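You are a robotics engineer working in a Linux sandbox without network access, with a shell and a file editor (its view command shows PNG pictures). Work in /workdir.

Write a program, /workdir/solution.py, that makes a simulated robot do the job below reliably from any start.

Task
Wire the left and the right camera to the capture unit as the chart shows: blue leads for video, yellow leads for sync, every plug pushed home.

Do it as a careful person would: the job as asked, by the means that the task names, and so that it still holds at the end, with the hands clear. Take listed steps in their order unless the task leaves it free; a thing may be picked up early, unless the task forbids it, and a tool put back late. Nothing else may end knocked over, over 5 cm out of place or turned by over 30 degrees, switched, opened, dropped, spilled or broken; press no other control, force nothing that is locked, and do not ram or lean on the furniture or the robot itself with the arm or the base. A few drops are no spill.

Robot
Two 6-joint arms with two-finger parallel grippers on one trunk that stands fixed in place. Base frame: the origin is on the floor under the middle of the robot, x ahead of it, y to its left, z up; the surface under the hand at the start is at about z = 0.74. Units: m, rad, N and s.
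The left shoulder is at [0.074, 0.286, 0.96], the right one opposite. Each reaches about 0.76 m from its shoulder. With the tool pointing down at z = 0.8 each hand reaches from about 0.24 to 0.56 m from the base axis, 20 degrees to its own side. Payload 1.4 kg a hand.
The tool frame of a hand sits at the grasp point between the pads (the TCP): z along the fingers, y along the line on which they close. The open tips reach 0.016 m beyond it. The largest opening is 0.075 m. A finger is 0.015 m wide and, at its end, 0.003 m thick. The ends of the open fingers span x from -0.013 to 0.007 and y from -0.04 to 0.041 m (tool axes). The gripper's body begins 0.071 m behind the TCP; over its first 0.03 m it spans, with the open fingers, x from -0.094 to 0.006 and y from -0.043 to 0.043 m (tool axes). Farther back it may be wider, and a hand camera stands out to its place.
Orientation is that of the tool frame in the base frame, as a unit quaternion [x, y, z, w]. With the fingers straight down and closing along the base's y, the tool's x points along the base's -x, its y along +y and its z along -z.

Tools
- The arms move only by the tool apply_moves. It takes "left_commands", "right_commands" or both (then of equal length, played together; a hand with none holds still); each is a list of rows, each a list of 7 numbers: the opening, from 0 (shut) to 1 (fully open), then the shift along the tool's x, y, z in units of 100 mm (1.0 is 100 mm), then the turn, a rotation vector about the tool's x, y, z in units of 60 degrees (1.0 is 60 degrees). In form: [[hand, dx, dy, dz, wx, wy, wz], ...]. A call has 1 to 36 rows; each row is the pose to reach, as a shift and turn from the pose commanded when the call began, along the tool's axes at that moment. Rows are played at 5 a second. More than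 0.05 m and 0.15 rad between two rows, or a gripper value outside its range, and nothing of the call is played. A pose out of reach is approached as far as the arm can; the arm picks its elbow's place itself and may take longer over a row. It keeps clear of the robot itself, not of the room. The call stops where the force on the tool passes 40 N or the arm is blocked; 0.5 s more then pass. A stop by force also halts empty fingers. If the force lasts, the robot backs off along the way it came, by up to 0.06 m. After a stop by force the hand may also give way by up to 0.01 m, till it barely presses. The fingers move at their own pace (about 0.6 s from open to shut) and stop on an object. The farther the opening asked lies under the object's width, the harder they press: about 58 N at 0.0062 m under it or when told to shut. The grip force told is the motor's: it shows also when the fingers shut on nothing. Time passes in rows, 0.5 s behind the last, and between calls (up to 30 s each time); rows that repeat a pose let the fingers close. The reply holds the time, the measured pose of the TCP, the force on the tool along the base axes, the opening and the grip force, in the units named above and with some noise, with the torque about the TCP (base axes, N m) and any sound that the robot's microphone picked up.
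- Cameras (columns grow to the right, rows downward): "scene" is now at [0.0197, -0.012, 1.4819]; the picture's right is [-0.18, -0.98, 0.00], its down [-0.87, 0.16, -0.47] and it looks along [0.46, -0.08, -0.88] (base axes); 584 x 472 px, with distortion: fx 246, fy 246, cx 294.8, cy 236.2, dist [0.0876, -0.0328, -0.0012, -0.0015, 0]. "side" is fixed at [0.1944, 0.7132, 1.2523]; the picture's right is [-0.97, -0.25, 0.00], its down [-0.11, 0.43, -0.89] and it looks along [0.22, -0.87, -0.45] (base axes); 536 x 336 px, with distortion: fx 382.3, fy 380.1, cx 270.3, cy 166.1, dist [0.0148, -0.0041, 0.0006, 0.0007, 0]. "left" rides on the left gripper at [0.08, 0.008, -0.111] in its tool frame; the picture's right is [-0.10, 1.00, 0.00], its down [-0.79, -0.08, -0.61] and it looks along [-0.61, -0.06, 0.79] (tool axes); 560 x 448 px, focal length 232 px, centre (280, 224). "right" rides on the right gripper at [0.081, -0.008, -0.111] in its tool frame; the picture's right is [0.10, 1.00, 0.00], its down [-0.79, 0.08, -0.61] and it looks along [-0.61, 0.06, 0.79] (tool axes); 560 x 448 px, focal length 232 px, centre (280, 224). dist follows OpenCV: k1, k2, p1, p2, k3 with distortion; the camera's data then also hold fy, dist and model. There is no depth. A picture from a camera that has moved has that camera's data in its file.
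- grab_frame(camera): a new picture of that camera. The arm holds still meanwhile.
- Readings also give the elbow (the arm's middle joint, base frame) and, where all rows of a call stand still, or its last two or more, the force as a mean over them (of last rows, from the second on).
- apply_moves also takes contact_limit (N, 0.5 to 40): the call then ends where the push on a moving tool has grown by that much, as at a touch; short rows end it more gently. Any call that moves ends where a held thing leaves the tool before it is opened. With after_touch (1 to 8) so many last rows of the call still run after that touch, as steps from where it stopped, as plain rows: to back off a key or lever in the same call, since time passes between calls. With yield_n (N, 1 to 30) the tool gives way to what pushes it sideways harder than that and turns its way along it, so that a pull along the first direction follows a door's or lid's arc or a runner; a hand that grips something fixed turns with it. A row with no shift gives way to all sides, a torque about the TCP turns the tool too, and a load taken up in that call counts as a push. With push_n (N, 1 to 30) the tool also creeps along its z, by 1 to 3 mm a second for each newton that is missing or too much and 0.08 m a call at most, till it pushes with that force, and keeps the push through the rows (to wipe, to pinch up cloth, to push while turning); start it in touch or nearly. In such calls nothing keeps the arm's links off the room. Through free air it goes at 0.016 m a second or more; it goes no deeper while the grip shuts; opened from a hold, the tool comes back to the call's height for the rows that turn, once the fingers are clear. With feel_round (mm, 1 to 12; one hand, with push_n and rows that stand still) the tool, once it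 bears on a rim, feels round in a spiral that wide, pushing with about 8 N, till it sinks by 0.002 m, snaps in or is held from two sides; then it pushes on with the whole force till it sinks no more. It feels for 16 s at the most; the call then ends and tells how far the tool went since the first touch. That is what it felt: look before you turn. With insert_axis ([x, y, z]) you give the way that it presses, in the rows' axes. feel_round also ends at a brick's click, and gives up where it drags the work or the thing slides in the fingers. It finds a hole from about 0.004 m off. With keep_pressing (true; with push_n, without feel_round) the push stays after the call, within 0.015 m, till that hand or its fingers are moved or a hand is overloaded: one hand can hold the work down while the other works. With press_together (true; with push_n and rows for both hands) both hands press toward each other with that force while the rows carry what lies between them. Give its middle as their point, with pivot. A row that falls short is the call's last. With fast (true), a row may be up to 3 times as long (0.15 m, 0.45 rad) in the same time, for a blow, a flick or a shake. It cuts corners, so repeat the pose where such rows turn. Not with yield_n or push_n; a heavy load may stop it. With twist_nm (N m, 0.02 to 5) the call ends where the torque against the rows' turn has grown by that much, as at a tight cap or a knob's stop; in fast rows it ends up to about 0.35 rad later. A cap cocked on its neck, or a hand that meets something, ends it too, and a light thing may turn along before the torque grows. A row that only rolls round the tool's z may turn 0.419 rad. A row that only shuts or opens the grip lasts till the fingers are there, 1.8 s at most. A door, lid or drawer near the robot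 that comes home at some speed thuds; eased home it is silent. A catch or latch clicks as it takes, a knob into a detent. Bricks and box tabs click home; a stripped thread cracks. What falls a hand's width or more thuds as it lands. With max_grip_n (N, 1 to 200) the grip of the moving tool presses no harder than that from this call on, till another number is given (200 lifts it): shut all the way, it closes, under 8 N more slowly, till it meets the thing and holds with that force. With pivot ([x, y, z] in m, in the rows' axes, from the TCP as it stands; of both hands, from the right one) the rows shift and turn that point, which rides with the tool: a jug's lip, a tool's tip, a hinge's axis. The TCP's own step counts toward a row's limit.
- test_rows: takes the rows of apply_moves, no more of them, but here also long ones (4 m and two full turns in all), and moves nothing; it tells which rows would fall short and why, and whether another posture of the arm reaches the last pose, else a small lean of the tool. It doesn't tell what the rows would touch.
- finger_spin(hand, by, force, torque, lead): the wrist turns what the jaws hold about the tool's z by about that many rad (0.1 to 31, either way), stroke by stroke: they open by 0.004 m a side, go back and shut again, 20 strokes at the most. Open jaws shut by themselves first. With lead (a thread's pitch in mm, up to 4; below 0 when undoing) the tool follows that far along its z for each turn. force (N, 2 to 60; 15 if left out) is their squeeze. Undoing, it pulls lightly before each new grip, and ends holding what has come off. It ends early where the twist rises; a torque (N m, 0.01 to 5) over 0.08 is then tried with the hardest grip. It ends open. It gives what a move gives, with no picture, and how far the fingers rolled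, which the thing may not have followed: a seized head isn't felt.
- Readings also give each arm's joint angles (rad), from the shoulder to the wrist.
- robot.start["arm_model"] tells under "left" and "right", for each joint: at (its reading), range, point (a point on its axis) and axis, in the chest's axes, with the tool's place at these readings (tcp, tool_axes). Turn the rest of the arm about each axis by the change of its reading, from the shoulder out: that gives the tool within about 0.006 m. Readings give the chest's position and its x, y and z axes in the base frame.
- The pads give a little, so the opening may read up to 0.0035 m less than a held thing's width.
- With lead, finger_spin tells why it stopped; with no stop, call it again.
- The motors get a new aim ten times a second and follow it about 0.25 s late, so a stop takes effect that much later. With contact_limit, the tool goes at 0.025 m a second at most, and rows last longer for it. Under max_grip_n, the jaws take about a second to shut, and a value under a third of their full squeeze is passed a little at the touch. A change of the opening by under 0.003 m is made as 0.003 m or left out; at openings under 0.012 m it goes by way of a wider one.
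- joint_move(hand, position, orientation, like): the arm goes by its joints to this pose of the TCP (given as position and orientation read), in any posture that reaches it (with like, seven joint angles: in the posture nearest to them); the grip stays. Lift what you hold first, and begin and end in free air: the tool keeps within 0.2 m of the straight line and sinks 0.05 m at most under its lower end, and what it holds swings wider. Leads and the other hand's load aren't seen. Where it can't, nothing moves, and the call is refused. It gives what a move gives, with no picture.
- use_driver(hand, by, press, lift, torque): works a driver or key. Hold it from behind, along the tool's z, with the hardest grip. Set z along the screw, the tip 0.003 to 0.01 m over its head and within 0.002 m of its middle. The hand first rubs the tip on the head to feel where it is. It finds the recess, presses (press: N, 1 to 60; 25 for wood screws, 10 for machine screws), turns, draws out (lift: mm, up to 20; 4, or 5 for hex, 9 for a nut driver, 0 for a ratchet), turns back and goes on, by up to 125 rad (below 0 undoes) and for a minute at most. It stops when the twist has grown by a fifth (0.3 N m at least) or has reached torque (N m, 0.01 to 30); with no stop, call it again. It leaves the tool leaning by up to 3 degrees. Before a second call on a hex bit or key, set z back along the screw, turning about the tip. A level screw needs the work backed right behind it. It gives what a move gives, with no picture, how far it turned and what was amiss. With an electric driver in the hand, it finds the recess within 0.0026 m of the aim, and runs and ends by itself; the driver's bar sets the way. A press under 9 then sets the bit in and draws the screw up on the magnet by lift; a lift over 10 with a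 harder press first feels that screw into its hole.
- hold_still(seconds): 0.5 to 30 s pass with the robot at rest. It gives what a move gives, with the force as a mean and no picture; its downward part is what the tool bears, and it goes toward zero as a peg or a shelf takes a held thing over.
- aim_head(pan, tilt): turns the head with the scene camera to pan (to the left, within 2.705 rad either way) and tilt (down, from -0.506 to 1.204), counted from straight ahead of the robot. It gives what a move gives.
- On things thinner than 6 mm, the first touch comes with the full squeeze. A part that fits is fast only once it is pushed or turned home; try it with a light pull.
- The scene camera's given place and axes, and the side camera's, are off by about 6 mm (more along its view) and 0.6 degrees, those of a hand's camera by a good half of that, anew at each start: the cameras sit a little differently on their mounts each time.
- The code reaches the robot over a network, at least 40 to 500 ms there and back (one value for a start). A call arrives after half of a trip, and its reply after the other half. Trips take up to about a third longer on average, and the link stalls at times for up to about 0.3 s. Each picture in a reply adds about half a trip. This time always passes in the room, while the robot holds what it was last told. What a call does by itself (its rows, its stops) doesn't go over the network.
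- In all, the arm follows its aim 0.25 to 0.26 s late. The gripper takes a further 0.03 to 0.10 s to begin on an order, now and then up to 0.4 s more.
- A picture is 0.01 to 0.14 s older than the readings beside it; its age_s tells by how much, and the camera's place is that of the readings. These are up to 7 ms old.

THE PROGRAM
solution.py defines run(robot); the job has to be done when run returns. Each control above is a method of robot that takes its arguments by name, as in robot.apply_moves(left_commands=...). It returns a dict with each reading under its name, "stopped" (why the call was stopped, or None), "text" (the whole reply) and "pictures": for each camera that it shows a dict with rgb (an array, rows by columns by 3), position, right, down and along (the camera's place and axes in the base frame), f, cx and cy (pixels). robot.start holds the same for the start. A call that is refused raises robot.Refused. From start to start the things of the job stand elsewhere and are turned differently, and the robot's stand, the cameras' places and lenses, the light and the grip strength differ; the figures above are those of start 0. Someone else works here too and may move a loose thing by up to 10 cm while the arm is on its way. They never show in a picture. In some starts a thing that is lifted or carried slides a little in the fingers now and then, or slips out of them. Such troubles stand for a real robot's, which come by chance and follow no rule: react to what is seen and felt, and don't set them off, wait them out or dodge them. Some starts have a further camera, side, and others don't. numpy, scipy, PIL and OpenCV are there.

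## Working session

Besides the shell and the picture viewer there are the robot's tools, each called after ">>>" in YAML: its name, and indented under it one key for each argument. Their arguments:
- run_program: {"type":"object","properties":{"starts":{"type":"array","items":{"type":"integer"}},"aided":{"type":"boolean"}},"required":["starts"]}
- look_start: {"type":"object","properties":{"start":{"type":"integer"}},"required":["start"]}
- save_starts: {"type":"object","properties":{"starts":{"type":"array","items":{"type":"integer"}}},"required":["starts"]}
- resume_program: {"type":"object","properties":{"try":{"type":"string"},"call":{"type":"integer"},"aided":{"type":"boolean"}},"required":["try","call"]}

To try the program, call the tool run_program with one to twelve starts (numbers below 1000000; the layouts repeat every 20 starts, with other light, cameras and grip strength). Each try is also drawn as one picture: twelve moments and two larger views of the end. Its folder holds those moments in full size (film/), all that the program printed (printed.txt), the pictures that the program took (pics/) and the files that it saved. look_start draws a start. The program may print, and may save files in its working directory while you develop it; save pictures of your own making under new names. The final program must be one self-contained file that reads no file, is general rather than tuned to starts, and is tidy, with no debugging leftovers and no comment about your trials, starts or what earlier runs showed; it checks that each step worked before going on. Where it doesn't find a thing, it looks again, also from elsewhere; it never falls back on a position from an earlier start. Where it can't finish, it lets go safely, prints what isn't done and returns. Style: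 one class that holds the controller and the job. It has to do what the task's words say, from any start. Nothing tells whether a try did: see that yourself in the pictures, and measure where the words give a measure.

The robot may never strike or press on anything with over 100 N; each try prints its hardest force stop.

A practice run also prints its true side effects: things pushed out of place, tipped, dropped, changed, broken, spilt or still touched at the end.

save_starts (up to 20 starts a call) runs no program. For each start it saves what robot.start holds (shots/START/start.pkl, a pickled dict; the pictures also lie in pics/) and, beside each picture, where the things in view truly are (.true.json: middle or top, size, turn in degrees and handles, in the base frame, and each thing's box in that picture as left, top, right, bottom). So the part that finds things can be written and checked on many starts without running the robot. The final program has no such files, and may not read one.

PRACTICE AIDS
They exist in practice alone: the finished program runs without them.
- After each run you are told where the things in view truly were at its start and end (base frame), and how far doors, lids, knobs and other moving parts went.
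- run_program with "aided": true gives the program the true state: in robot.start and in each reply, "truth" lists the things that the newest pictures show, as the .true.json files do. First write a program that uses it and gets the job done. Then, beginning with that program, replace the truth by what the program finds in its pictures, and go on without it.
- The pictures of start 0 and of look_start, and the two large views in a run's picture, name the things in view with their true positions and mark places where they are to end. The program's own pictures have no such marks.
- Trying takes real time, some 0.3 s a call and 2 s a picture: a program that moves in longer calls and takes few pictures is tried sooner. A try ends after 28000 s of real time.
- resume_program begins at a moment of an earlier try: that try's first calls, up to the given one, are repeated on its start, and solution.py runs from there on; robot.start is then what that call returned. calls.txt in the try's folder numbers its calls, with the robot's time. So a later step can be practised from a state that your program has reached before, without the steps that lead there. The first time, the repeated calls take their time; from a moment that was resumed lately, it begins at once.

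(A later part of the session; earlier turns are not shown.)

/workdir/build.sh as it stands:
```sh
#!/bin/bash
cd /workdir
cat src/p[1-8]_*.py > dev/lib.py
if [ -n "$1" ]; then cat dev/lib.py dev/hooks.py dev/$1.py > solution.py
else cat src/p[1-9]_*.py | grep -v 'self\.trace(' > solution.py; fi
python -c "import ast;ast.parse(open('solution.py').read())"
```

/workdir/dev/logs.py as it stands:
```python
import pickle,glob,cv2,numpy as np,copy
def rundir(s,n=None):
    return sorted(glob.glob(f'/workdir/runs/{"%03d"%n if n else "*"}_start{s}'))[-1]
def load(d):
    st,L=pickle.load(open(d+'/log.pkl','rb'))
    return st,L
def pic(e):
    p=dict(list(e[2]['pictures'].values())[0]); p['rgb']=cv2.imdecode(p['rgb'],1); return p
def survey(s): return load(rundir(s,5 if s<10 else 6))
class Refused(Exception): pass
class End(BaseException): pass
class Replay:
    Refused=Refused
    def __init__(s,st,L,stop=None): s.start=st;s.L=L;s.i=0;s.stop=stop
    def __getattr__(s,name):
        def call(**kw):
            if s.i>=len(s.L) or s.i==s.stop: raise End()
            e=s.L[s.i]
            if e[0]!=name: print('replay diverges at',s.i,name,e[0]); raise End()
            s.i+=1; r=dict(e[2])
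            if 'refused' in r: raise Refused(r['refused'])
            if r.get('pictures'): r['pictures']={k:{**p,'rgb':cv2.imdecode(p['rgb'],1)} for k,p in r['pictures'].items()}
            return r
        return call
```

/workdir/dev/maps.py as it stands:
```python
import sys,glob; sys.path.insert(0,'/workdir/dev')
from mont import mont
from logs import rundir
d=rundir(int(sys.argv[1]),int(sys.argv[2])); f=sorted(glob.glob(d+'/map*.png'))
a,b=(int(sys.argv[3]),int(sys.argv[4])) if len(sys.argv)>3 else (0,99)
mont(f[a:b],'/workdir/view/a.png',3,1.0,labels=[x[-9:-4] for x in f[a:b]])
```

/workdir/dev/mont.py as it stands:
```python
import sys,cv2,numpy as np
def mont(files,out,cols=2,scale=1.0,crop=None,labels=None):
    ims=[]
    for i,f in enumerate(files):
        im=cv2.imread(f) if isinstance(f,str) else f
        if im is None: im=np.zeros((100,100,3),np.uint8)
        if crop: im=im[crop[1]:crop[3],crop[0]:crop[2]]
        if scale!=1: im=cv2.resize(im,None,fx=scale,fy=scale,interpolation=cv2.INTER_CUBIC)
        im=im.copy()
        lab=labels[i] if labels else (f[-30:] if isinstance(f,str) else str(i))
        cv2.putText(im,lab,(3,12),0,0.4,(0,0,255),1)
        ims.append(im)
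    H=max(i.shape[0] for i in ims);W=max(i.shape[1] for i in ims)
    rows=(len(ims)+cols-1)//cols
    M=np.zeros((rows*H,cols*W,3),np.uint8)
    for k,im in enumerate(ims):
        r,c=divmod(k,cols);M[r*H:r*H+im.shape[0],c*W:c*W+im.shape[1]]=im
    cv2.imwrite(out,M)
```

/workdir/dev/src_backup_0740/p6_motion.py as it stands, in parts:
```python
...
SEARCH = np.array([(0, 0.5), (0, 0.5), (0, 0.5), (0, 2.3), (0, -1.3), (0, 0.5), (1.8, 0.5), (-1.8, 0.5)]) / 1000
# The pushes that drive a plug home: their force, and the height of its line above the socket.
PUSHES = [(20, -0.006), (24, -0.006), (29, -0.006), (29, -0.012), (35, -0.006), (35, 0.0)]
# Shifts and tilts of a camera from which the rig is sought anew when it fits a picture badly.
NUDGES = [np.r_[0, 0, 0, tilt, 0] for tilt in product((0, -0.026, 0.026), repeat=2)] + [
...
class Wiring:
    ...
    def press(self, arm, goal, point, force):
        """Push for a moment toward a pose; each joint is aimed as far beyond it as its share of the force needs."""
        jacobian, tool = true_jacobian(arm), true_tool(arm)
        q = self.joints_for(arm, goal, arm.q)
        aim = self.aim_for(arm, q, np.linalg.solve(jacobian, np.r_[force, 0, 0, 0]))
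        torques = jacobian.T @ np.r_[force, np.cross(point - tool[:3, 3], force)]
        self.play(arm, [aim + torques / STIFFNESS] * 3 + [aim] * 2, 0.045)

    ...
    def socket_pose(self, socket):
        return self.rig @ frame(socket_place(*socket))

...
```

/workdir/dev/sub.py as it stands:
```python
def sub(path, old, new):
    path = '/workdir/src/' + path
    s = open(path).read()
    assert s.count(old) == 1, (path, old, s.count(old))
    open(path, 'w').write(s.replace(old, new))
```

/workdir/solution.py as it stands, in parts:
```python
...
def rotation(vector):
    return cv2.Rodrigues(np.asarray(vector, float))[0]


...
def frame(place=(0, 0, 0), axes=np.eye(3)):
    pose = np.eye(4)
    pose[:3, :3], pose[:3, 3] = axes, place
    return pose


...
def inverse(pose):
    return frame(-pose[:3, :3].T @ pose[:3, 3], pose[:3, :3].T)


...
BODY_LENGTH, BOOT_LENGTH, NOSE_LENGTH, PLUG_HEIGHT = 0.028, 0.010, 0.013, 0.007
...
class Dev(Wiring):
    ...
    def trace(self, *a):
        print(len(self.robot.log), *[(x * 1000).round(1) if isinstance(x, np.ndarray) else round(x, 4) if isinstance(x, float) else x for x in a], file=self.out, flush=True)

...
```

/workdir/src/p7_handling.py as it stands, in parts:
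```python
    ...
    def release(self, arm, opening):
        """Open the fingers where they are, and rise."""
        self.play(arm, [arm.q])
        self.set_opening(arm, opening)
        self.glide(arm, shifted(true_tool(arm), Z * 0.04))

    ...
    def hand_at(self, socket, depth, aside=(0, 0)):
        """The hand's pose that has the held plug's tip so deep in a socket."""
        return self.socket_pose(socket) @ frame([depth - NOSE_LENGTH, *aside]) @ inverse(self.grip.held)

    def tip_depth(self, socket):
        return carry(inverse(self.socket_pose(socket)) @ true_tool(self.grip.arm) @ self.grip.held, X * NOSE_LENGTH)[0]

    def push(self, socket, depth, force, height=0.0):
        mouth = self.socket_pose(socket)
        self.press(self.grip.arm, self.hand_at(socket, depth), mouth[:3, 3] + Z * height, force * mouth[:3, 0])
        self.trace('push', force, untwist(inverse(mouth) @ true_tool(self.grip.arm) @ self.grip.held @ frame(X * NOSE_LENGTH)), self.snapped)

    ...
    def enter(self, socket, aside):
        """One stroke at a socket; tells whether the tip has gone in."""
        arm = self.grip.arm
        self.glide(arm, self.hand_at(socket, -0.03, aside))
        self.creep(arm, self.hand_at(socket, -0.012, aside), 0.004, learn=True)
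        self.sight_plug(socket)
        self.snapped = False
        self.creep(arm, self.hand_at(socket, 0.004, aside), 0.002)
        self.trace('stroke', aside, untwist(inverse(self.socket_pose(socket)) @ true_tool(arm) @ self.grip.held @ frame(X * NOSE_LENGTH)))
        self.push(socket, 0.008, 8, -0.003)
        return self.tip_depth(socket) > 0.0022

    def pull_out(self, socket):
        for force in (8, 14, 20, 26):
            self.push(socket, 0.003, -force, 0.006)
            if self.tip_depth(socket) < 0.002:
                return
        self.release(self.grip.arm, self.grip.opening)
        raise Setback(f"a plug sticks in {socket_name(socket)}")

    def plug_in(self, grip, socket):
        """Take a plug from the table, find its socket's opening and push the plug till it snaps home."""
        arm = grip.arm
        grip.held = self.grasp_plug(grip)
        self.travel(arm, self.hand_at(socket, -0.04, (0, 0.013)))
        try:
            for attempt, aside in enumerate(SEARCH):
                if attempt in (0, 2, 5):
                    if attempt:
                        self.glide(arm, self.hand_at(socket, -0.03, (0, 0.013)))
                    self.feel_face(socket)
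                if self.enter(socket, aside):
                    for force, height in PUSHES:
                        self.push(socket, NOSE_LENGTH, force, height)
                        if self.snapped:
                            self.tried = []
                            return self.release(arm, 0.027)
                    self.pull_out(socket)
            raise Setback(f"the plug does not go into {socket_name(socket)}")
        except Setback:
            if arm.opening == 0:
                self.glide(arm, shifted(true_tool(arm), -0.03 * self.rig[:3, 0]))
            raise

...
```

```bash
cd /workdir && grep -vE " held | hover | touch | down " runs/027_start25/trace.txt | cut -c1-110
```

```text
0 PLUG IN 1.82 ('camera', 'left', 0) left (0, 35, 0) 0.0312 [293.5 403.9 747. ] 84.0
9 shut 0.0152
12 feel 0.008 [1.7] [-5.7  0.5  0.8]
13 face [1.4]
13 ERROR (4, 0)
17 stroke [0.  0.5] [ 1.   0.2 -0.5  1.1  8.6  0.7]
18 push 8 [ 3.8 -0.3 -0.2  4.6  6.9  4.4] False
19 rock 20 0 0 [  6.8  -0.4  -0.2   2.2 -55.1   7. ] False
20 rock 24 0 0 [  7.7  -0.3  -0.1   1.6 -55.3   7.7] False
21 rock -6 0 0 [  6.1  -0.1  -0.9  -3.1 -84.    3.9] False
22 rock -9 0 0 [  5.6  -0.1  -0.9  -2.6 -83.7   1.3] False
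23 rock -9 3 0 [ -8.3  -0.5  -5.6 -10.3   6.5  -1.3] False
23 ERROR (-4, 0)
27 stroke [0.  0.5] [ 2.4 -0.4  0.7 -3.3 -2.6 -0.4]
28 push 8 [ 6.8 -0.4  0.4 -0.2 -3.4 -1.1] False
29 rock 20 0 0 [ 8.8 -0.5  0.3 -0.3 85.8  0.5] False
32 rock 24 0 0 [ 8.4 -0.9 -0.1 -0.4 86.3 -0.1] False
33 rock -6 0 0 [ 7.5 -0.6 -0.6 -0.3 57.  -2.2] False
34 rock -9 0 0 [-13.1   0.4 -12.3  -7.2 107.3   4. ] False
34 ERROR (0, 3)
38 stroke [0.  0.5] [ 2.4 -0.6 -0.1 -1.1 10.2  6.8]
39 push 8 [ 7.2 -0.2 -0.6 -0.3  3.8  6.2] False
40 rock 20 0 0 [ 13.2  -0.4  -0.5  -1.2   3.3 -46.7] True
41 rock -6 0 0 [ 11.6  -0.6  -1.3  -1.  -29.3 -54.3] True
42 rock -9 0 0 [-10.1  -1.2  -8.5  -9.5  30.9 -51.1] True
42 ERROR (4, 0)
46 stroke [0.  0.5] [ 1.8 -0.1 -0.3 -5.9 10.8 -6.5]
47 push 8 [ 4.3  0.1 -0.2  0.4  8.8 -2.5] False
48 rock 20 0 0 [  7.6   0.1  -0.2   2.2 -55.3   1.2] False
49 rock 24 0 0 [  8.6   0.3  -0.3   2.6 -55.7   1.5] False
50 rock 24 3 0 [ 13.3  -0.1  -0.2   0.4 -16.9   0.5] True
51 rock -6 0 0 [ 11.3  -0.2  -0.9   4.9 -93.3  -0.9] True
52 rock -9 0 0 [ 10.6  -0.1  -0.9   3.5 -96.2  -1.7] True
53 rock -9 3 0 [-10.5   0.2  -8.9  -8.6  13.    2.1] True
53 ERROR (-4, 0)
57 stroke [0.  0.5] [ 2.8  0.5  0.4 -5.2  1.  -1.8]
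58 push 8 [ 4.9  0.3  0.2  0.4  5.3 -1.3] False
59 rock 20 0 0 [ 8.   0.2 -0.   1.4 88.6 -0.8] False
62 rock 24 0 0 [ 7.8 -0.3 -0.3  3.4 89.2 -1.2] False
65 rock 24 3 0 [  8.    0.1   0.2   1.7 126.5   1.2] False
68 rock 24 -3 0 [ 9.2  0.1 -1.   4.7 67.5  7. ] False
69 rock 24 6 0 [  9.4   0.4  -1.8   4.  175.1  10.5] False
72 rock 24 -6 0 [12.5 -0.2 -2.7 18.   0.9  9.2] True
73 rock -6 0 0 [ 9.1  0.1 -2.7  4.  24.2 -0.6] True
74 rock -9 0 0 [-10.    2.   -9.6  -6.3  98.7   4.3] True
74 ERROR (7, 0)
78 stroke [0.  0.5] [ 1.2  0.3 -0.9  0.4 14.3 -3. ]
79 push 8 [ 3.8  0.2 -0.3  0.  15.7 -2.3] False
80 rock 20 0 0 [   6.2    0.1   -0.3   -0.2 -100.9    1.1] False
81 rock 24 0 0 [  6.5   0.   -0.5  -1.7 -99.9   4.3] False
82 rock 24 3 0 [  8.   -0.   -0.4  -0.4 -48.8   6.1] False
85 rock 24 -3 0 [   7.1   -0.2   -1.4    4.8 -115.2    9.1] False
86 rock 24 6 0 [ 12.9  -0.1  -0.   -0.7 -24.6   9. ] True
87 rock -6 0 0 [  10.2    0.    -0.6    4.2 -149.    -7.3] True
88 rock -9 0 0 [   9.9   -0.    -0.7    4.1 -148.5   -7.4] True
89 rock -9 3 0 [ -9.3  -1.4  -7.   -7.7 -40.6  -7.3] True
89 ERROR (-7, 0)
93 stroke [0.  0.5] [ 2.5  0.1  1.  -2.9 -1.9  0.2]
94 push 8 [ 5.2  0.   0.5  1.   9.1 -0.4] False
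95 rock 20 0 0 [  7.6   0.3   0.4   1.5 139.8  -0.2] False
98 rock 24 0 0 [  7.2  -0.3  -0.    1.3 140.7  -0.8] False
101 rock 24 3 0 [  7.2   0.1   0.4   2.  176.3   1.9] False
104 rock 24 -3 0 [  6.7  -0.   -1.    5.4 128.9   5.3] False
107 rock 24 6 0 [  7.4   0.1  -0.    1.1 230.7   5.2] False
110 rock 24 -6 0 [ 9.3  0.3 -1.  17.5 64.2  7.7] False
111 rock 24 0 2.5 [ 10.2   0.2  -0.5   4.  132.4  36.2] False
114 rock 24 0 -2.5 [ 10.   -0.7  -0.8   6.1 132.8  19.4] False
115 rock -6 0 0 [  8.8  -0.   -1.4   1.8 102.1   6.9] False
116 rock -9 0 0 [  8.7  -0.1  -1.4   0.2 100.6  -1.3] False
117 rock -9 3 0 [  8.8   0.1  -0.1   0.5 127.6  -7.6] False
118 rock -9 -3 0 [-10.5   1.9 -11.2  -2.5 105.7  -1.4] False
118 ERROR (0, 3)
122 stroke [0.  0.5] [ 1.6 -0.6 -1.4 -4.1 11.   0.5]
123 push 8 [ 7.6 -0.2 -0.3 -2.1  5.7 -0.1] False
124 rock 20 0 0 [  9.5  -0.6  -0.4   0.6   7.9 -53.1] False
127 rock 24 0 0 [ 12.9  -1.   -0.1   0.3  -3.  -48.7] True
128 rock -6 0 0 [ 11.5  -0.4  -1.   -0.2 -32.7 -54.5] True
129 rock -9 0 0 [ 11.2  -0.4  -1.1  -0.8 -32.6 -55.8] True
130 rock -9 3 0 [ -6.3  -1.3  -1.2 -14.9  69.6 -56. ] True
```

```bash
cd /workdir/dev && python - <<'E'
from sub import sub
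sub('p6_motion.py','''# The pushes that drive a plug home: their force, and the height of its line above the socket.
PUSHES = [(20, -0.006), (24, -0.006), (29, -0.006), (29, -0.012), (35, -0.006), (35, 0.0)]
''','''# A plug that binds is rocked rather than forced: the force, and the degrees by which it is dipped and swung.
# Pulls stay light, since the soft arm springs back when the plug comes free.
PUSHES = [(20, 0, 0), (24, 0, 0), (26, 3, 0), (26, -4, 0), (28, 6, 0), (28, -8, 0), (28, 0, 2.5), (28, 0, -2.5),
          (33, 0, 0)]
PULLS = [(5, 2, 0), (8, 2, 0), (9, 5, 0), (9, -2, 0), (9, 8, 0), (9, -6, 0), (10, 2, 2.5), (10, 2, -2.5), (13, 2, 0)]
''')
sub('p7_handling.py','''    def push(self, socket, depth, force, height=0.0):
        mouth = self.socket_pose(socket)
        self.press(self.grip.arm, self.hand_at(socket, depth), mouth[:3, 3] + Z * height, force * mouth[:3, 0])
        self.trace('push', force, untwist''','''    def push(self, socket, depth, force, dip=0, swing=0):
        """Push or pull the held plug toward a depth. A push acts a little low, which keeps the plug level."""
        mouth = self.socket_pose(socket)
        rocked = mouth @ frame(0, rotation(np.radians([0, dip, swing]))) @ inverse(mouth) @ self.hand_at(socket, depth)
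        self.press(self.grip.arm, rocked, mouth[:3, 3] - Z * np.clip(0.0003 * force, 0, 0.006), force * mouth[:3, 0])
        self.trace('push', force, untwist''')
sub('p7_handling.py','self.push(socket, 0.008, 8, -0.003)','self.push(socket, 0.008, 8)')
sub('p7_handling.py','''    def pull_out(self, socket):
        for force in (8, 14, 20, 26):
            self.push(socket, 0.003, -force, 0.006)
''','''    def push_home(self, socket):
        """Push a plug whose tip has gone in; tells whether it was heard to snap home."""
        for force, dip, swing in PUSHES:
            self.push(socket, NOSE_LENGTH, force, dip, swing)
            if self.snapped or self.tip_depth(socket) < 0.0055:
                break
        return self.snapped

    def pull_out(self, socket):
        for force, dip, swing in PULLS:
            self.push(socket, 0.003, -force, dip, swing)
''')
sub('p7_handling.py','''                    for force, height in PUSHES:
                        self.push(socket, NOSE_LENGTH, force, height)
                        if self.snapped:
                            self.tried = []
                            return self.release(arm, 0.027)
                    self.pull_out(socket)
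''','''                    if self.push_home(socket):
                        self.tried = []
                        return self.release(arm, 0.027)
                    self.pull_out(socket)
''')
E
cd .. && ./build.sh x_job && grep -n "def push" -A8 solution.py | head -40
```

```text
1258:    def push(self, socket, depth, force, dip=0, swing=0):
1259-        """Push or pull the held plug toward a depth. A push acts a little low, which keeps the plug level."""
1260-        mouth = self.socket_pose(socket)
1261-        rocked = mouth @ frame(0, rotation(np.radians([0, dip, swing]))) @ inverse(mouth) @ self.hand_at(socket, depth)
1262-        self.press(self.grip.arm, rocked, mouth[:3, 3] - Z * np.clip(0.0003 * force, 0, 0.006), force * mouth[:3, 0])
1263-        self.trace('push', force, untwist(inverse(mouth) @ true_tool(self.grip.arm) @ self.grip.held @ frame(X * NOSE_LENGTH)), self.snapped)
1264-
1265-    def sight_sockets(self):
1266-        """With a plug in the hand: check that it is still there, and take the hand's place from the rig."""
--
1318:    def push_home(self, socket):
1319-        """Push a plug whose tip has gone in; tells whether it was heard to snap home."""
1320-        for force, dip, swing in PUSHES:
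1321-            self.push(socket, NOSE_LENGTH, force, dip, swing)
1322-            if self.snapped or self.tip_depth(socket) < 0.0055:
1323-                break
1324-        return self.snapped
1325-
1326-    def pull_out(self, socket):
```

>>> run_program:
  starts: [22,24,32,33,34,35,36,37,38,39]
  aided: true

```text
start 22: the program ran to its end; ended at 759 s after 314 calls; force stops 0; side effects: none; picture: runs/028_start22/film.png
truly, at the start (base frame, m): video lead middle [0.232, 0.037, 0.743]; video plug middle [0.234, 0.285, 0.747], turned -1.0 degrees; video plug middle [0.229, -0.212, 0.747], turned 179.0 degrees; sync lead middle [0.427, 0.209, 0.748]; sync plug middle [0.422, 0.469, 0.747], turned 6.0 degrees; sync plug middle [0.405, -0.052, 0.747], turned 178.0 degrees; video lead middle [0.342, 0.139, 0.743]; video plug middle [0.342, 0.387, 0.747], turned -3.0 degrees; video plug middle [0.344, -0.109, 0.747], turned -180.0 degrees; sync lead middle [0.443, 0.042, 0.743]; sync plug middle [0.35, 0.281, 0.747], turned 32.0 degrees; sync plug middle [0.499, -0.21, 0.747], turned -163.0 degrees
truly, at the end (base frame, m): video lead middle [0.357, -0.005, 0.769]; video plug middle [0.473, -0.132, 0.8], turned -90.0 degrees; sync lead middle [0.35, 0.186, 0.767]; sync plug middle [0.473, 0.312, 0.8], turned -95.0 degrees; sync plug middle [0.473, 0.064, 0.795], turned 89.0 degrees; video lead middle [0.378, 0.205, 0.779]; video plug middle [0.472, 0.348, 0.8], turned -90.0 degrees; video plug middle [0.473, 0.168, 0.795], turned -90.0 degrees; sync lead middle [0.374, -0.027, 0.768]; sync plug middle [0.473, 0.012, 0.795], turned -91.0 degrees; sync plug middle [0.473, -0.168, 0.8], turned -90.0 degrees
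seated 8 surveys 11

start 24: the program ran to its end; ended at 766 s after 335 calls; force stops 0; side effects: none; picture: runs/028_start24/film.png
truly, at the start (base frame, m): video lead middle [0.284, -0.131, 0.744]; video plug middle [0.247, 0.112, 0.747], turned 4.0 degrees; video plug middle [0.329, -0.374, 0.747], turned -170.0 degrees; sync lead middle [0.283, -0.14, 0.743]; sync plug middle [0.308, 0.12, 0.747], turned -1.0 degrees; sync plug middle [0.252, -0.4, 0.747], turned 174.0 degrees; video lead middle [0.339, 0.116, 0.743]; video plug middle [0.331, 0.364, 0.747], turned 2.0 degrees; video plug middle [0.353, -0.133, 0.747], turned -174.0 degrees; sync lead middle [0.367, -0.002, 0.743]; sync plug middle [0.406, 0.256, 0.747], turned -9.0 degrees; sync plug middle [0.327, -0.26, 0.747], turned 171.0 degrees
truly, at the end (base frame, m): video lead middle [0.365, -0.096, 0.769]; video plug middle [0.472, 0.016, 0.795], turned -90.0 degrees; video plug middle [0.472, -0.232, 0.8], turned -90.0 degrees; sync lead middle [0.375, -0.12, 0.769]; sync plug middle [0.473, -0.088, 0.795], turned -92.0 degrees; sync plug middle [0.473, -0.268, 0.8], turned -91.0 degrees; video lead middle [0.379, 0.104, 0.773]; video plug middle [0.472, 0.247, 0.8], turned -87.0 degrees; video plug middle [0.472, 0.067, 0.795], turned -89.0 degrees; sync lead middle [0.355, 0.069, 0.767]; sync plug middle [0.473, 0.212, 0.8], turned -90.0 degrees; sync plug middle [0.473, -0.036, 0.795], turned -90.0 degrees
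seated 8 surveys 12

start 32: the program ran to its end; ended at 774 s after 345 calls; force stops 0; side effects: none; picture: runs/028_start32/film.png
truly, at the start (base frame, m): video lead middle [0.242, -0.055, 0.743]; video plug middle [0.246, 0.193, 0.747], turned -1.0 degrees; video plug middle [0.239, -0.304, 0.747], turned 179.0 degrees; sync lead middle [0.341, 0.084, 0.743]; sync plug middle [0.328, 0.345, 0.747], turned 4.0 degrees; sync plug middle [0.336, -0.176, 0.747], turned 177.0 degrees; video lead middle [0.464, 0.067, 0.743]; video plug middle [0.488, 0.314, 0.747], turned -6.0 degrees; video plug middle [0.439, -0.18, 0.747], turned 174.0 degrees; sync lead middle [0.395, -0.053, 0.743]; sync plug middle [0.429, 0.206, 0.747], turned -8.0 degrees; sync plug middle [0.359, -0.311, 0.747], turned 173.0 degrees
truly, at the end (base frame, m): video lead middle [0.349, 0.166, 0.769]; video plug middle [0.473, 0.248, 0.8], turned -90.0 degrees; video plug middle [0.473, 0.068, 0.795], turned -90.0 degrees; sync lead middle [0.351, 0.093, 0.768]; sync plug middle [0.473, 0.212, 0.8], turned -90.0 degrees; sync plug middle [0.473, -0.036, 0.795], turned -90.0 degrees; video lead middle [0.359, -0.106, 0.767]; video plug middle [0.473, 0.016, 0.795], turned -90.0 degrees; video plug middle [0.472, -0.232, 0.8], turned -90.0 degrees; sync lead middle [0.348, -0.172, 0.767]; sync plug middle [0.473, -0.088, 0.795], turned -90.0 degrees; sync plug middle [0.473, -0.268, 0.8], turned -90.0 degrees
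seated 8 surveys 12

start 33: the program ran to its end; ended at 862 s after 368 calls; force stops 0; side effects: none; picture: runs/028_start33/film.png
truly, at the start (base frame, m): video lead middle [0.238, -0.053, 0.743]; video plug middle [0.259, 0.194, 0.747], turned -5.0 degrees; video plug middle [0.216, -0.301, 0.747], turned 175.0 degrees; sync lead middle [0.307, 0.009, 0.743]; sync plug middle [0.297, 0.27, 0.747], turned 2.0 degrees; sync plug middle [0.317, -0.251, 0.747], turned -178.0 degrees; video lead middle [0.408, -0.089, 0.743]; video plug middle [0.36, 0.154, 0.747], turned 11.0 degrees; video plug middle [0.456, -0.333, 0.747], turned -169.0 degrees; sync lead middle [0.407, 0.068, 0.743]; sync plug middle [0.352, 0.324, 0.747], turned 12.0 degrees; sync plug middle [0.46, -0.187, 0.747], turned -168.0 degrees
truly, at the end (base frame, m): video lead middle [0.35, 0.215, 0.769]; video plug middle [0.473, 0.298, 0.8], turned -90.0 degrees; video plug middle [0.473, 0.118, 0.795], turned -90.0 degrees; sync lead middle [0.344, -0.123, 0.768]; sync plug middle [0.473, -0.038, 0.795], turned -90.0 degrees; sync plug middle [0.473, -0.218, 0.8], turned -90.0 degrees; video lead middle [0.36, -0.058, 0.767]; video plug middle [0.473, 0.066, 0.795], turned -90.0 degrees; video plug middle [0.472, -0.182, 0.8], turned -90.0 degrees; sync lead middle [0.352, 0.137, 0.766]; sync plug middle [0.473, 0.262, 0.8], turned -90.0 degrees; sync plug middle [0.473, 0.014, 0.795], turned -90.0 degrees
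Setback: the plug has slid in the fingers
seated 8 surveys 13

start 34: the program ran to its end; ended at 621 s after 272 calls; force stops 0; side effects: none; picture: runs/028_start34/film.png
truly, at the start (base frame, m): video lead middle [0.304, 0.058, 0.743]; video plug middle [0.283, 0.306, 0.747], turned 5.0 degrees; video plug middle [0.325, -0.19, 0.747], turned -175.0 degrees; sync lead middle [0.458, 0.082, 0.745]; sync plug middle [0.441, 0.336, 0.747], turned -9.0 degrees; sync plug middle [0.464, -0.173, 0.747], turned 168.0 degrees; video lead middle [0.439, 0.088, 0.743]; video plug middle [0.49, 0.332, 0.747], turned -11.0 degrees; video plug middle [0.39, -0.156, 0.747], turned 169.0 degrees; sync lead middle [0.511, -0.11, 0.743]; sync plug middle [0.475, 0.148, 0.747], turned 8.0 degrees; sync plug middle [0.547, -0.369, 0.747], turned -172.0 degrees
truly, at the end (base frame, m): video lead middle [0.407, -0.106, 0.769]; video plug middle [0.523, 0.016, 0.795], turned -90.0 degrees; video plug middle [0.522, -0.232, 0.8], turned -90.0 degrees; sync lead middle [0.405, 0.081, 0.765]; sync plug middle [0.523, 0.212, 0.8], turned -90.0 degrees; sync plug middle [0.523, -0.036, 0.795], turned -90.0 degrees; video lead middle [0.401, 0.16, 0.768]; video plug middle [0.523, 0.248, 0.8], turned -90.0 degrees; video plug middle [0.523, 0.068, 0.795], turned -90.0 degrees; sync lead middle [0.409, -0.144, 0.765]; sync plug middle [0.523, -0.088, 0.795], turned -91.0 degrees; sync plug middle [0.523, -0.268, 0.8], turned -90.0 degrees
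seated 8 surveys 9

start 35: the program ran to its end; ended at 812 s after 348 calls; force stops 0; side effects: none; picture: runs/028_start35/film.png
truly, at the start (base frame, m): video lead middle [0.344, 0.015, 0.744]; video plug middle [0.38, 0.261, 0.747], turned -4.0 degrees; video plug middle [0.301, -0.23, 0.747], turned 173.0 degrees; sync lead middle [0.329, -0.005, 0.743]; sync plug middle [0.323, 0.255, 0.747], turned -2.0 degrees; sync plug middle [0.334, -0.265, 0.747], turned 178.0 degrees; video lead middle [0.43, -0.228, 0.743]; video plug middle [0.486, 0.014, 0.747], turned -13.0 degrees; video plug middle [0.372, -0.47, 0.747], turned 167.0 degrees; sync lead middle [0.442, -0.004, 0.743]; sync plug middle [0.484, 0.25, 0.747], turned -7.0 degrees; sync plug middle [0.334, -0.233, 0.755], turned 139.0 degrees
truly, at the end (base frame, m): video lead middle [0.399, 0.065, 0.769]; video plug middle [0.522, 0.148, 0.8], turned -90.0 degrees; video plug middle [0.522, -0.032, 0.795], turned -90.0 degrees; sync lead middle [0.393, -0.275, 0.769]; sync plug middle [0.523, -0.188, 0.795], turned -90.0 degrees; sync plug middle [0.523, -0.368, 0.8], turned -90.0 degrees; video lead middle [0.41, -0.206, 0.767]; video plug middle [0.522, -0.084, 0.795], turned -90.0 degrees; video plug middle [0.522, -0.332, 0.8], turned -90.0 degrees; sync lead middle [0.402, -0.013, 0.767]; sync plug middle [0.523, 0.112, 0.8], turned -90.0 degrees; sync plug middle [0.523, -0.136, 0.795], turned -90.0 degrees
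Setback: a sync plug is no longer where it was seen
seated 8 surveys 13

start 36: the program ran to its end; ended at 835 s after 311 calls; force stops 0; side effects: none; picture: runs/028_start36/film.png
truly, at the start (base frame, m): video lead middle [0.292, -0.057, 0.743]; video plug middle [0.312, 0.191, 0.747], turned -5.0 degrees; video plug middle [0.271, -0.304, 0.747], turned 175.0 degrees; sync lead middle [0.383, -0.158, 0.743]; sync plug middle [0.375, 0.103, 0.747], turned 2.0 degrees; sync plug middle [0.391, -0.419, 0.747], turned -178.0 degrees; video lead middle [0.403, 0.031, 0.743]; video plug middle [0.405, 0.28, 0.747], turned -1.0 degrees; video plug middle [0.409, -0.217, 0.747], turned -176.0 degrees; sync lead middle [0.472, 0.073, 0.743]; sync plug middle [0.479, 0.334, 0.747], turned -2.0 degrees; sync plug middle [0.463, -0.188, 0.747], turned 178.0 degrees
truly, at the end (base frame, m): video lead middle [0.406, -0.155, 0.772]; video plug middle [0.523, -0.034, 0.795], turned -90.0 degrees; video plug middle [0.522, -0.282, 0.8], turned -90.0 degrees; sync lead middle [0.393, -0.226, 0.769]; sync plug middle [0.523, -0.138, 0.795], turned -90.0 degrees; sync plug middle [0.523, -0.318, 0.8], turned -90.0 degrees; video lead middle [0.403, 0.104, 0.769]; video plug middle [0.523, 0.198, 0.8], turned -90.0 degrees; video plug middle [0.522, 0.018, 0.795], turned -90.0 degrees; sync lead middle [0.402, 0.038, 0.766]; sync plug middle [0.523, 0.162, 0.8], turned -90.0 degrees; sync plug middle [0.523, -0.086, 0.795], turned -90.0 degrees
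seated 8 surveys 11

start 37: the program ran to its end; ended at 977 s after 421 calls; force stops 0; side effects: none; picture: runs/028_start37/film.png
truly, at the start (base frame, m): video lead middle [0.266, -0.094, 0.743]; video plug middle [0.261, 0.154, 0.747], turned 1.0 degrees; video plug middle [0.271, -0.343, 0.747], turned -179.0 degrees; sync lead middle [0.451, -0.07, 0.743]; sync plug middle [0.389, 0.183, 0.747], turned 13.0 degrees; sync plug middle [0.506, -0.325, 0.747], turned -173.0 degrees; video lead middle [0.484, -0.129, 0.745]; video plug middle [0.525, 0.114, 0.747], turned 1.0 degrees; video plug middle [0.4, -0.361, 0.747], turned 158.0 degrees; sync lead middle [0.465, -0.036, 0.744]; sync plug middle [0.447, 0.215, 0.747], turned 23.0 degrees; sync plug middle [0.461, -0.288, 0.747], turned -166.0 degrees
truly, at the end (base frame, m): video lead middle [0.4, 0.066, 0.769]; video plug middle [0.523, 0.148, 0.8], turned -90.0 degrees; video plug middle [0.523, -0.032, 0.795], turned -90.0 degrees; sync lead middle [0.406, -0.242, 0.771]; sync plug middle [0.523, -0.188, 0.795], turned -90.0 degrees; sync plug middle [0.523, -0.368, 0.8], turned -90.0 degrees; video lead middle [0.408, -0.225, 0.771]; video plug middle [0.522, -0.084, 0.795], turned -90.0 degrees; video plug middle [0.522, -0.332, 0.8], turned -90.0 degrees; sync lead middle [0.407, -0.033, 0.77]; sync plug middle [0.523, 0.112, 0.8], turned -89.0 degrees; sync plug middle [0.523, -0.136, 0.795], turned -90.0 degrees
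Setback: the fingers do not land beside the plug
Setback: the fingers came down on something
Setback: a pose is out of the right arm's reach
Setback: the fingers came down on something
seated 8 surveys 16

start 38: the program ran to its end; ended at 717 s after 283 calls; force stops 0; side effects: none; picture: runs/028_start38/film.png
truly, at the start (base frame, m): video lead middle [0.357, 0.044, 0.744]; video plug middle [0.344, 0.288, 0.747], turned 14.0 degrees; video plug middle [0.295, -0.19, 0.748], turned 154.0 degrees; sync lead middle [0.301, 0.021, 0.743]; sync plug middle [0.267, 0.278, 0.747], turned 1.0 degrees; sync plug middle [0.353, -0.234, 0.747], turned -171.0 degrees; video lead middle [0.479, 0.086, 0.743]; video plug middle [0.461, 0.334, 0.747], turned 4.0 degrees; video plug middle [0.495, -0.162, 0.747], turned -176.0 degrees; sync lead middle [0.421, 0.041, 0.743]; sync plug middle [0.422, 0.302, 0.747], turned 0.0 degrees; sync plug middle [0.419, -0.22, 0.747], turned 180.0 degrees
truly, at the end (base frame, m): video lead middle [0.406, -0.104, 0.773]; video plug middle [0.523, 0.016, 0.795], turned -90.0 degrees; video plug middle [0.522, -0.232, 0.8], turned -90.0 degrees; sync lead middle [0.394, -0.171, 0.768]; sync plug middle [0.523, -0.088, 0.795], turned -90.0 degrees; sync plug middle [0.523, -0.268, 0.8], turned -90.0 degrees; video lead middle [0.401, 0.161, 0.768]; video plug middle [0.523, 0.248, 0.8], turned -90.0 degrees; video plug middle [0.523, 0.068, 0.795], turned -90.0 degrees; sync lead middle [0.401, 0.087, 0.768]; sync plug middle [0.523, 0.212, 0.8], turned -90.0 degrees; sync plug middle [0.523, -0.036, 0.795], turned -90.0 degrees
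seated 8 surveys 10

start 39: the program ran to its end; ended at 1015 s after 403 calls; force stops 0; side effects: none; picture: runs/028_start39/film.png
truly, at the start (base frame, m): video lead middle [0.231, 0.068, 0.743]; video plug middle [0.249, 0.316, 0.747], turned -4.0 degrees; video plug middle [0.213, -0.18, 0.747], turned 176.0 degrees; sync lead middle [0.416, 0.203, 0.743]; sync plug middle [0.391, 0.462, 0.747], turned 1.0 degrees; sync plug middle [0.49, -0.045, 0.747], turned -155.0 degrees; video lead middle [0.401, -0.033, 0.743]; video plug middle [0.431, 0.213, 0.747], turned -14.0 degrees; video plug middle [0.386, -0.28, 0.747], turned 177.0 degrees; sync lead middle [0.377, 0.122, 0.743]; sync plug middle [0.345, 0.381, 0.747], turned 7.0 degrees; sync plug middle [0.414, -0.136, 0.747], turned -168.0 degrees; wiring chart middle [0.745, 0.118, 0.873], turned -89.0 degrees
truly, at the end (base frame, m): video lead middle [0.349, 0.265, 0.769]; video plug middle [0.473, 0.348, 0.8], turned -90.0 degrees; video plug middle [0.473, 0.168, 0.795], turned -90.0 degrees; sync lead middle [0.351, 0.19, 0.766]; sync plug middle [0.473, 0.312, 0.8], turned -90.0 degrees; sync plug middle [0.473, 0.064, 0.795], turned -90.0 degrees; video lead middle [0.361, -0.008, 0.766]; video plug middle [0.473, 0.116, 0.795], turned -90.0 degrees; video plug middle [0.472, -0.133, 0.8], turned -89.0 degrees; sync lead middle [0.345, -0.076, 0.767]; sync plug middle [0.473, 0.012, 0.795], turned -90.0 degrees; sync plug middle [0.473, -0.168, 0.8], turned -90.0 degrees
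Setback: a video plug lay on its side
Setback: the fingers did not close on the plug as they should
seated 8 surveys 15
```

```bash
cd /workdir/dev && python - <<'E'
from logs import *
import re,collections
st,L=load(rundir(22,28))
last=[r for n,k,r in L if n=='grab_frame'][-4:]
print(sorted({(t['name'],tuple(t['centre'])) for r in last for t in r['truth'] if 'plug' in t['name']}))
cnt=collections.Counter()
for d in sorted(glob.glob('/workdir/runs/028_*')):
    T=open(d+'/trace.txt').read().split('\n')
    for i,l in enumerate(T):
        if ' stroke ' in l:
            k=i+1;P=[]
            while k<len(T) and ' push ' in T[k]: P.append(T[k]);k+=1
            o='miss' if len(P)==1 else 'OK%d'%(len(P)-1) if P[-1].endswith('True') else 'JAM'
            cnt[o]+=1
            if o not in('miss','OK1'): print(d[-7:],l.split()[0],o,[re.search(r'\[\s*(\S+)',p).group(1) for p in P])
print(cnt)
E
grep -E "SURVEY|PLUG IN|SHIFT|SETBACK|UNPLUG" ../runs/028_start37/trace.txt | cut -c1-190; python maps.py 37 28
```

```text
[('sync plug', (0.473, -0.168, 0.8)), ('sync plug', (0.473, 0.012, 0.795)), ('sync plug', (0.473, 0.064, 0.795)), ('sync plug', (0.473, 0.312, 0.8)), ('video plug', (0.472, 0.348, 0.8)), ('video plug', (0.473, -0.132, 0.8)), ('video plug', (0.473, 0.116, 0.795)), ('video plug', (0.473, 0.168, 0.795))]
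start32 42 OK2 ['7.4', '9.3', '13.2']
start32 127 OK2 ['7.5', '9.8', '13.9']
start33 72 OK2 ['4.9', '10.2', '14.2']
start33 348 OK4 ['6.9', '8.8', '8.9', '8.8', '13.7']
start34 46 OK2 ['7.9', '9.8', '13.9']
start35 332 OK2 ['4.7', '10.4', '13.9']
Counter({'OK1': 74, 'miss': 8, 'OK2': 5, 'OK4': 1})
26 SURVEY 0 0 c25 byinf pp | 0 c11 byinf pp | 1 c26 by20 pp | 1 c23 by20 pp []
26 PLUG IN 0.45 ('camera', 'right', 0) right (10, 35, 0) 0.0336 [ 431.7 -377.3  747. ] -108.0
56 SURVEY 1 0 c20 byinf pS | 0 c11 byinf pp | 1 c21 by21 pp | 1 c22 by21 pp [-0.6]
56 PLUG IN -0.7 ('unit', 'right', 0) left (0, 35, 0) 0.0312 [525.   66.1 747. ] 60.0
88 SURVEY 2 0 c11 byinf pp | 0 c13 byinf SS | 1 c24 by21 pp | 1 c20 by21 pp [-0.4 -0.2]
88 PLUG IN 0.65 ('camera', 'left', 1) left (-20, 35, 0) 0.0332 [447.1 235.7 747. ] 102.0
116 SURVEY 3 0 c11 byinf pp | 0 c12 byinf SS | 1 c23 by16 pp | 1 c23 by16 pS [-0.7 -0.2 -0.7]
116 PLUG IN -0.7 ('unit', 'left', 1) right (0, 35, 0) 0.0284 [ 499.7 -298.8  747. ] -66.0
147 SURVEY 4 0 c11 byinf pp | 0 c13 byinf SS | 1 c22 by48 pp | 1 c14 by48 SS [-0.8 -0.1 -0.6 -0.3]
147 PLUG IN 1.55 ('unit', 'right', 1) right (0, 35, 0) 0.0284 [387.7 187.3 747. ] 108.0
162 SETBACK the fingers do not land beside the plug
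174 SURVEY 5 0 c10 byinf pp | 0 c13 byinf SS | 1 c25 by40 pp | 1 c14 by40 SS [-0.7 -0.1 -0.5 -0.5]
174 SHIFT 1.97 ('camera', 'right', 1) right 5 (0, 10, 0) 0.022 [ 542.9 -337.7  747. ] -78.0 [-69.9 -55.8   0.    0.   -0.   -0. ]
180 SETBACK the fingers came down on something
191 SURVEY 6 0 c10 byinf pp | 0 c12 byinf SS | 1 c24 by42 pp | 1 c14 by42 SS [-0.4 -0.1 -0.6 -0.4]
191 PLUG IN 1.99 ('unit', 'right', 1) right (10, 35, 0) 0.0308 [387.7 189.3 747. ] 108.0
198 SETBACK a pose is out of the right arm's reach
209 SURVEY 7 0 c11 byinf pp | 0 c13 byinf SS | 1 c22 by44 pp | 1 c14 by44 SS [-0.5  0.1 -0.6 -0.3]
209 SHIFT 2.13 ('camera', 'right', 1) right 7 (0, 10, 0) 0.022 [ 542.9 -337.7  747. ] -78.0 [-69.9 -55.8   0.    0.   -0.   -0. ]
215 SETBACK the fingers came down on something
226 SURVEY 8 0 c11 byinf pp | 0 c12 byinf SS | 1 c22 by40 pp | 1 c15 by40 SS [-0.4 -0.2 -0.7 -0.3]
226 SHIFT 2.19 ('unit', 'right', 1) left 0 (180, 35, 0) 0.0284 [389.7 187.3 747. ] 108.0 [ -22.6   13.3    0.    -0.    -0.  -261.8]
247 SURVEY 9 0 c11 byinf pp | 0 c12 byinf SS | 1 c21 by44 pp | 1 c14 by44 SS [-0.5 -0.1 -0.2 -0.4]
247 PLUG IN 1.07 ('camera', 'right', 1) right (10, 35, 0) 0.0308 [ 538.3 -313.3  747. ] -72.0
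275 SURVEY 10 0 c10 byinf pp | 0 c15 byinf SS | 1 c20 by37 pS | 1 c14 by37 SS [-0.6 -0.2 -0.7 -0.3 -0.6]
275 SHIFT 0.49 ('unit', 'right', 1) right 7 (0, 35, 0) 0.022 [394.  70. 747.] 90.0 [60. -0.  0.  0.  0.  0.]
297 SURVEY 11 0 c11 byinf pp | 0 c15 byinf SS | 1 c20 by47 pS | 1 c15 by47 SS [-0.4 -0.2 -0.7 -0.3 -0.8]
297 PLUG IN -0.67 ('unit', 'right', 1) right (0, 35, 0) 0.0284 [463.5  67.9 747. ] 84.0
331 SURVEY 12 0 c11 byinf pp | 0 c18 byinf SS | 1 c15 by24 SS | 1 c18 by24 SS [-0.6 -0.1 -0.6 -0.4 -0.6 -0.4]
331 SHIFT 2.87 ('camera', 'left', 0) left 0 (180, 35, 0) 0.0312 [262.5 149.9 747. ] 96.0 [  40.8   43.1    0.    -0.    -0.  -523.6]
355 SURVEY 13 0 c11 byinf pp | 0 c18 byinf SS | 1 c15 by24 SS | 1 c18 by24 SS [-0.4 -0.2 -0.3 -0.4 -0.6 -0.4]
355 PLUG IN 2.13 ('camera', 'left', 0) left (-10, 35, 0) 0.0336 [300.3 193.3 747. ] 72.0
384 SURVEY 14 0 c17 byinf pS | 0 c18 byinf SS | 1 c16 by23 SS | 1 c17 by23 SS [-0.8 -0.6 -0.3 -0.4 -0.3 -0.7 -0.4]
384 PLUG IN -0.56 ('unit', 'left', 0) left (0, 35, 0) 0.0312 [ 294.5 -243.9  747. ] -96.0
419 SURVEY 15 0 c18 by119 SS | 0 c15 by119 SS | 1 c16 by23 SS | 1 c19 by23 SS [-0.5 -0.1 -0.4 -0.2 -0.6 -0.2 -0.7 -0.4]
```

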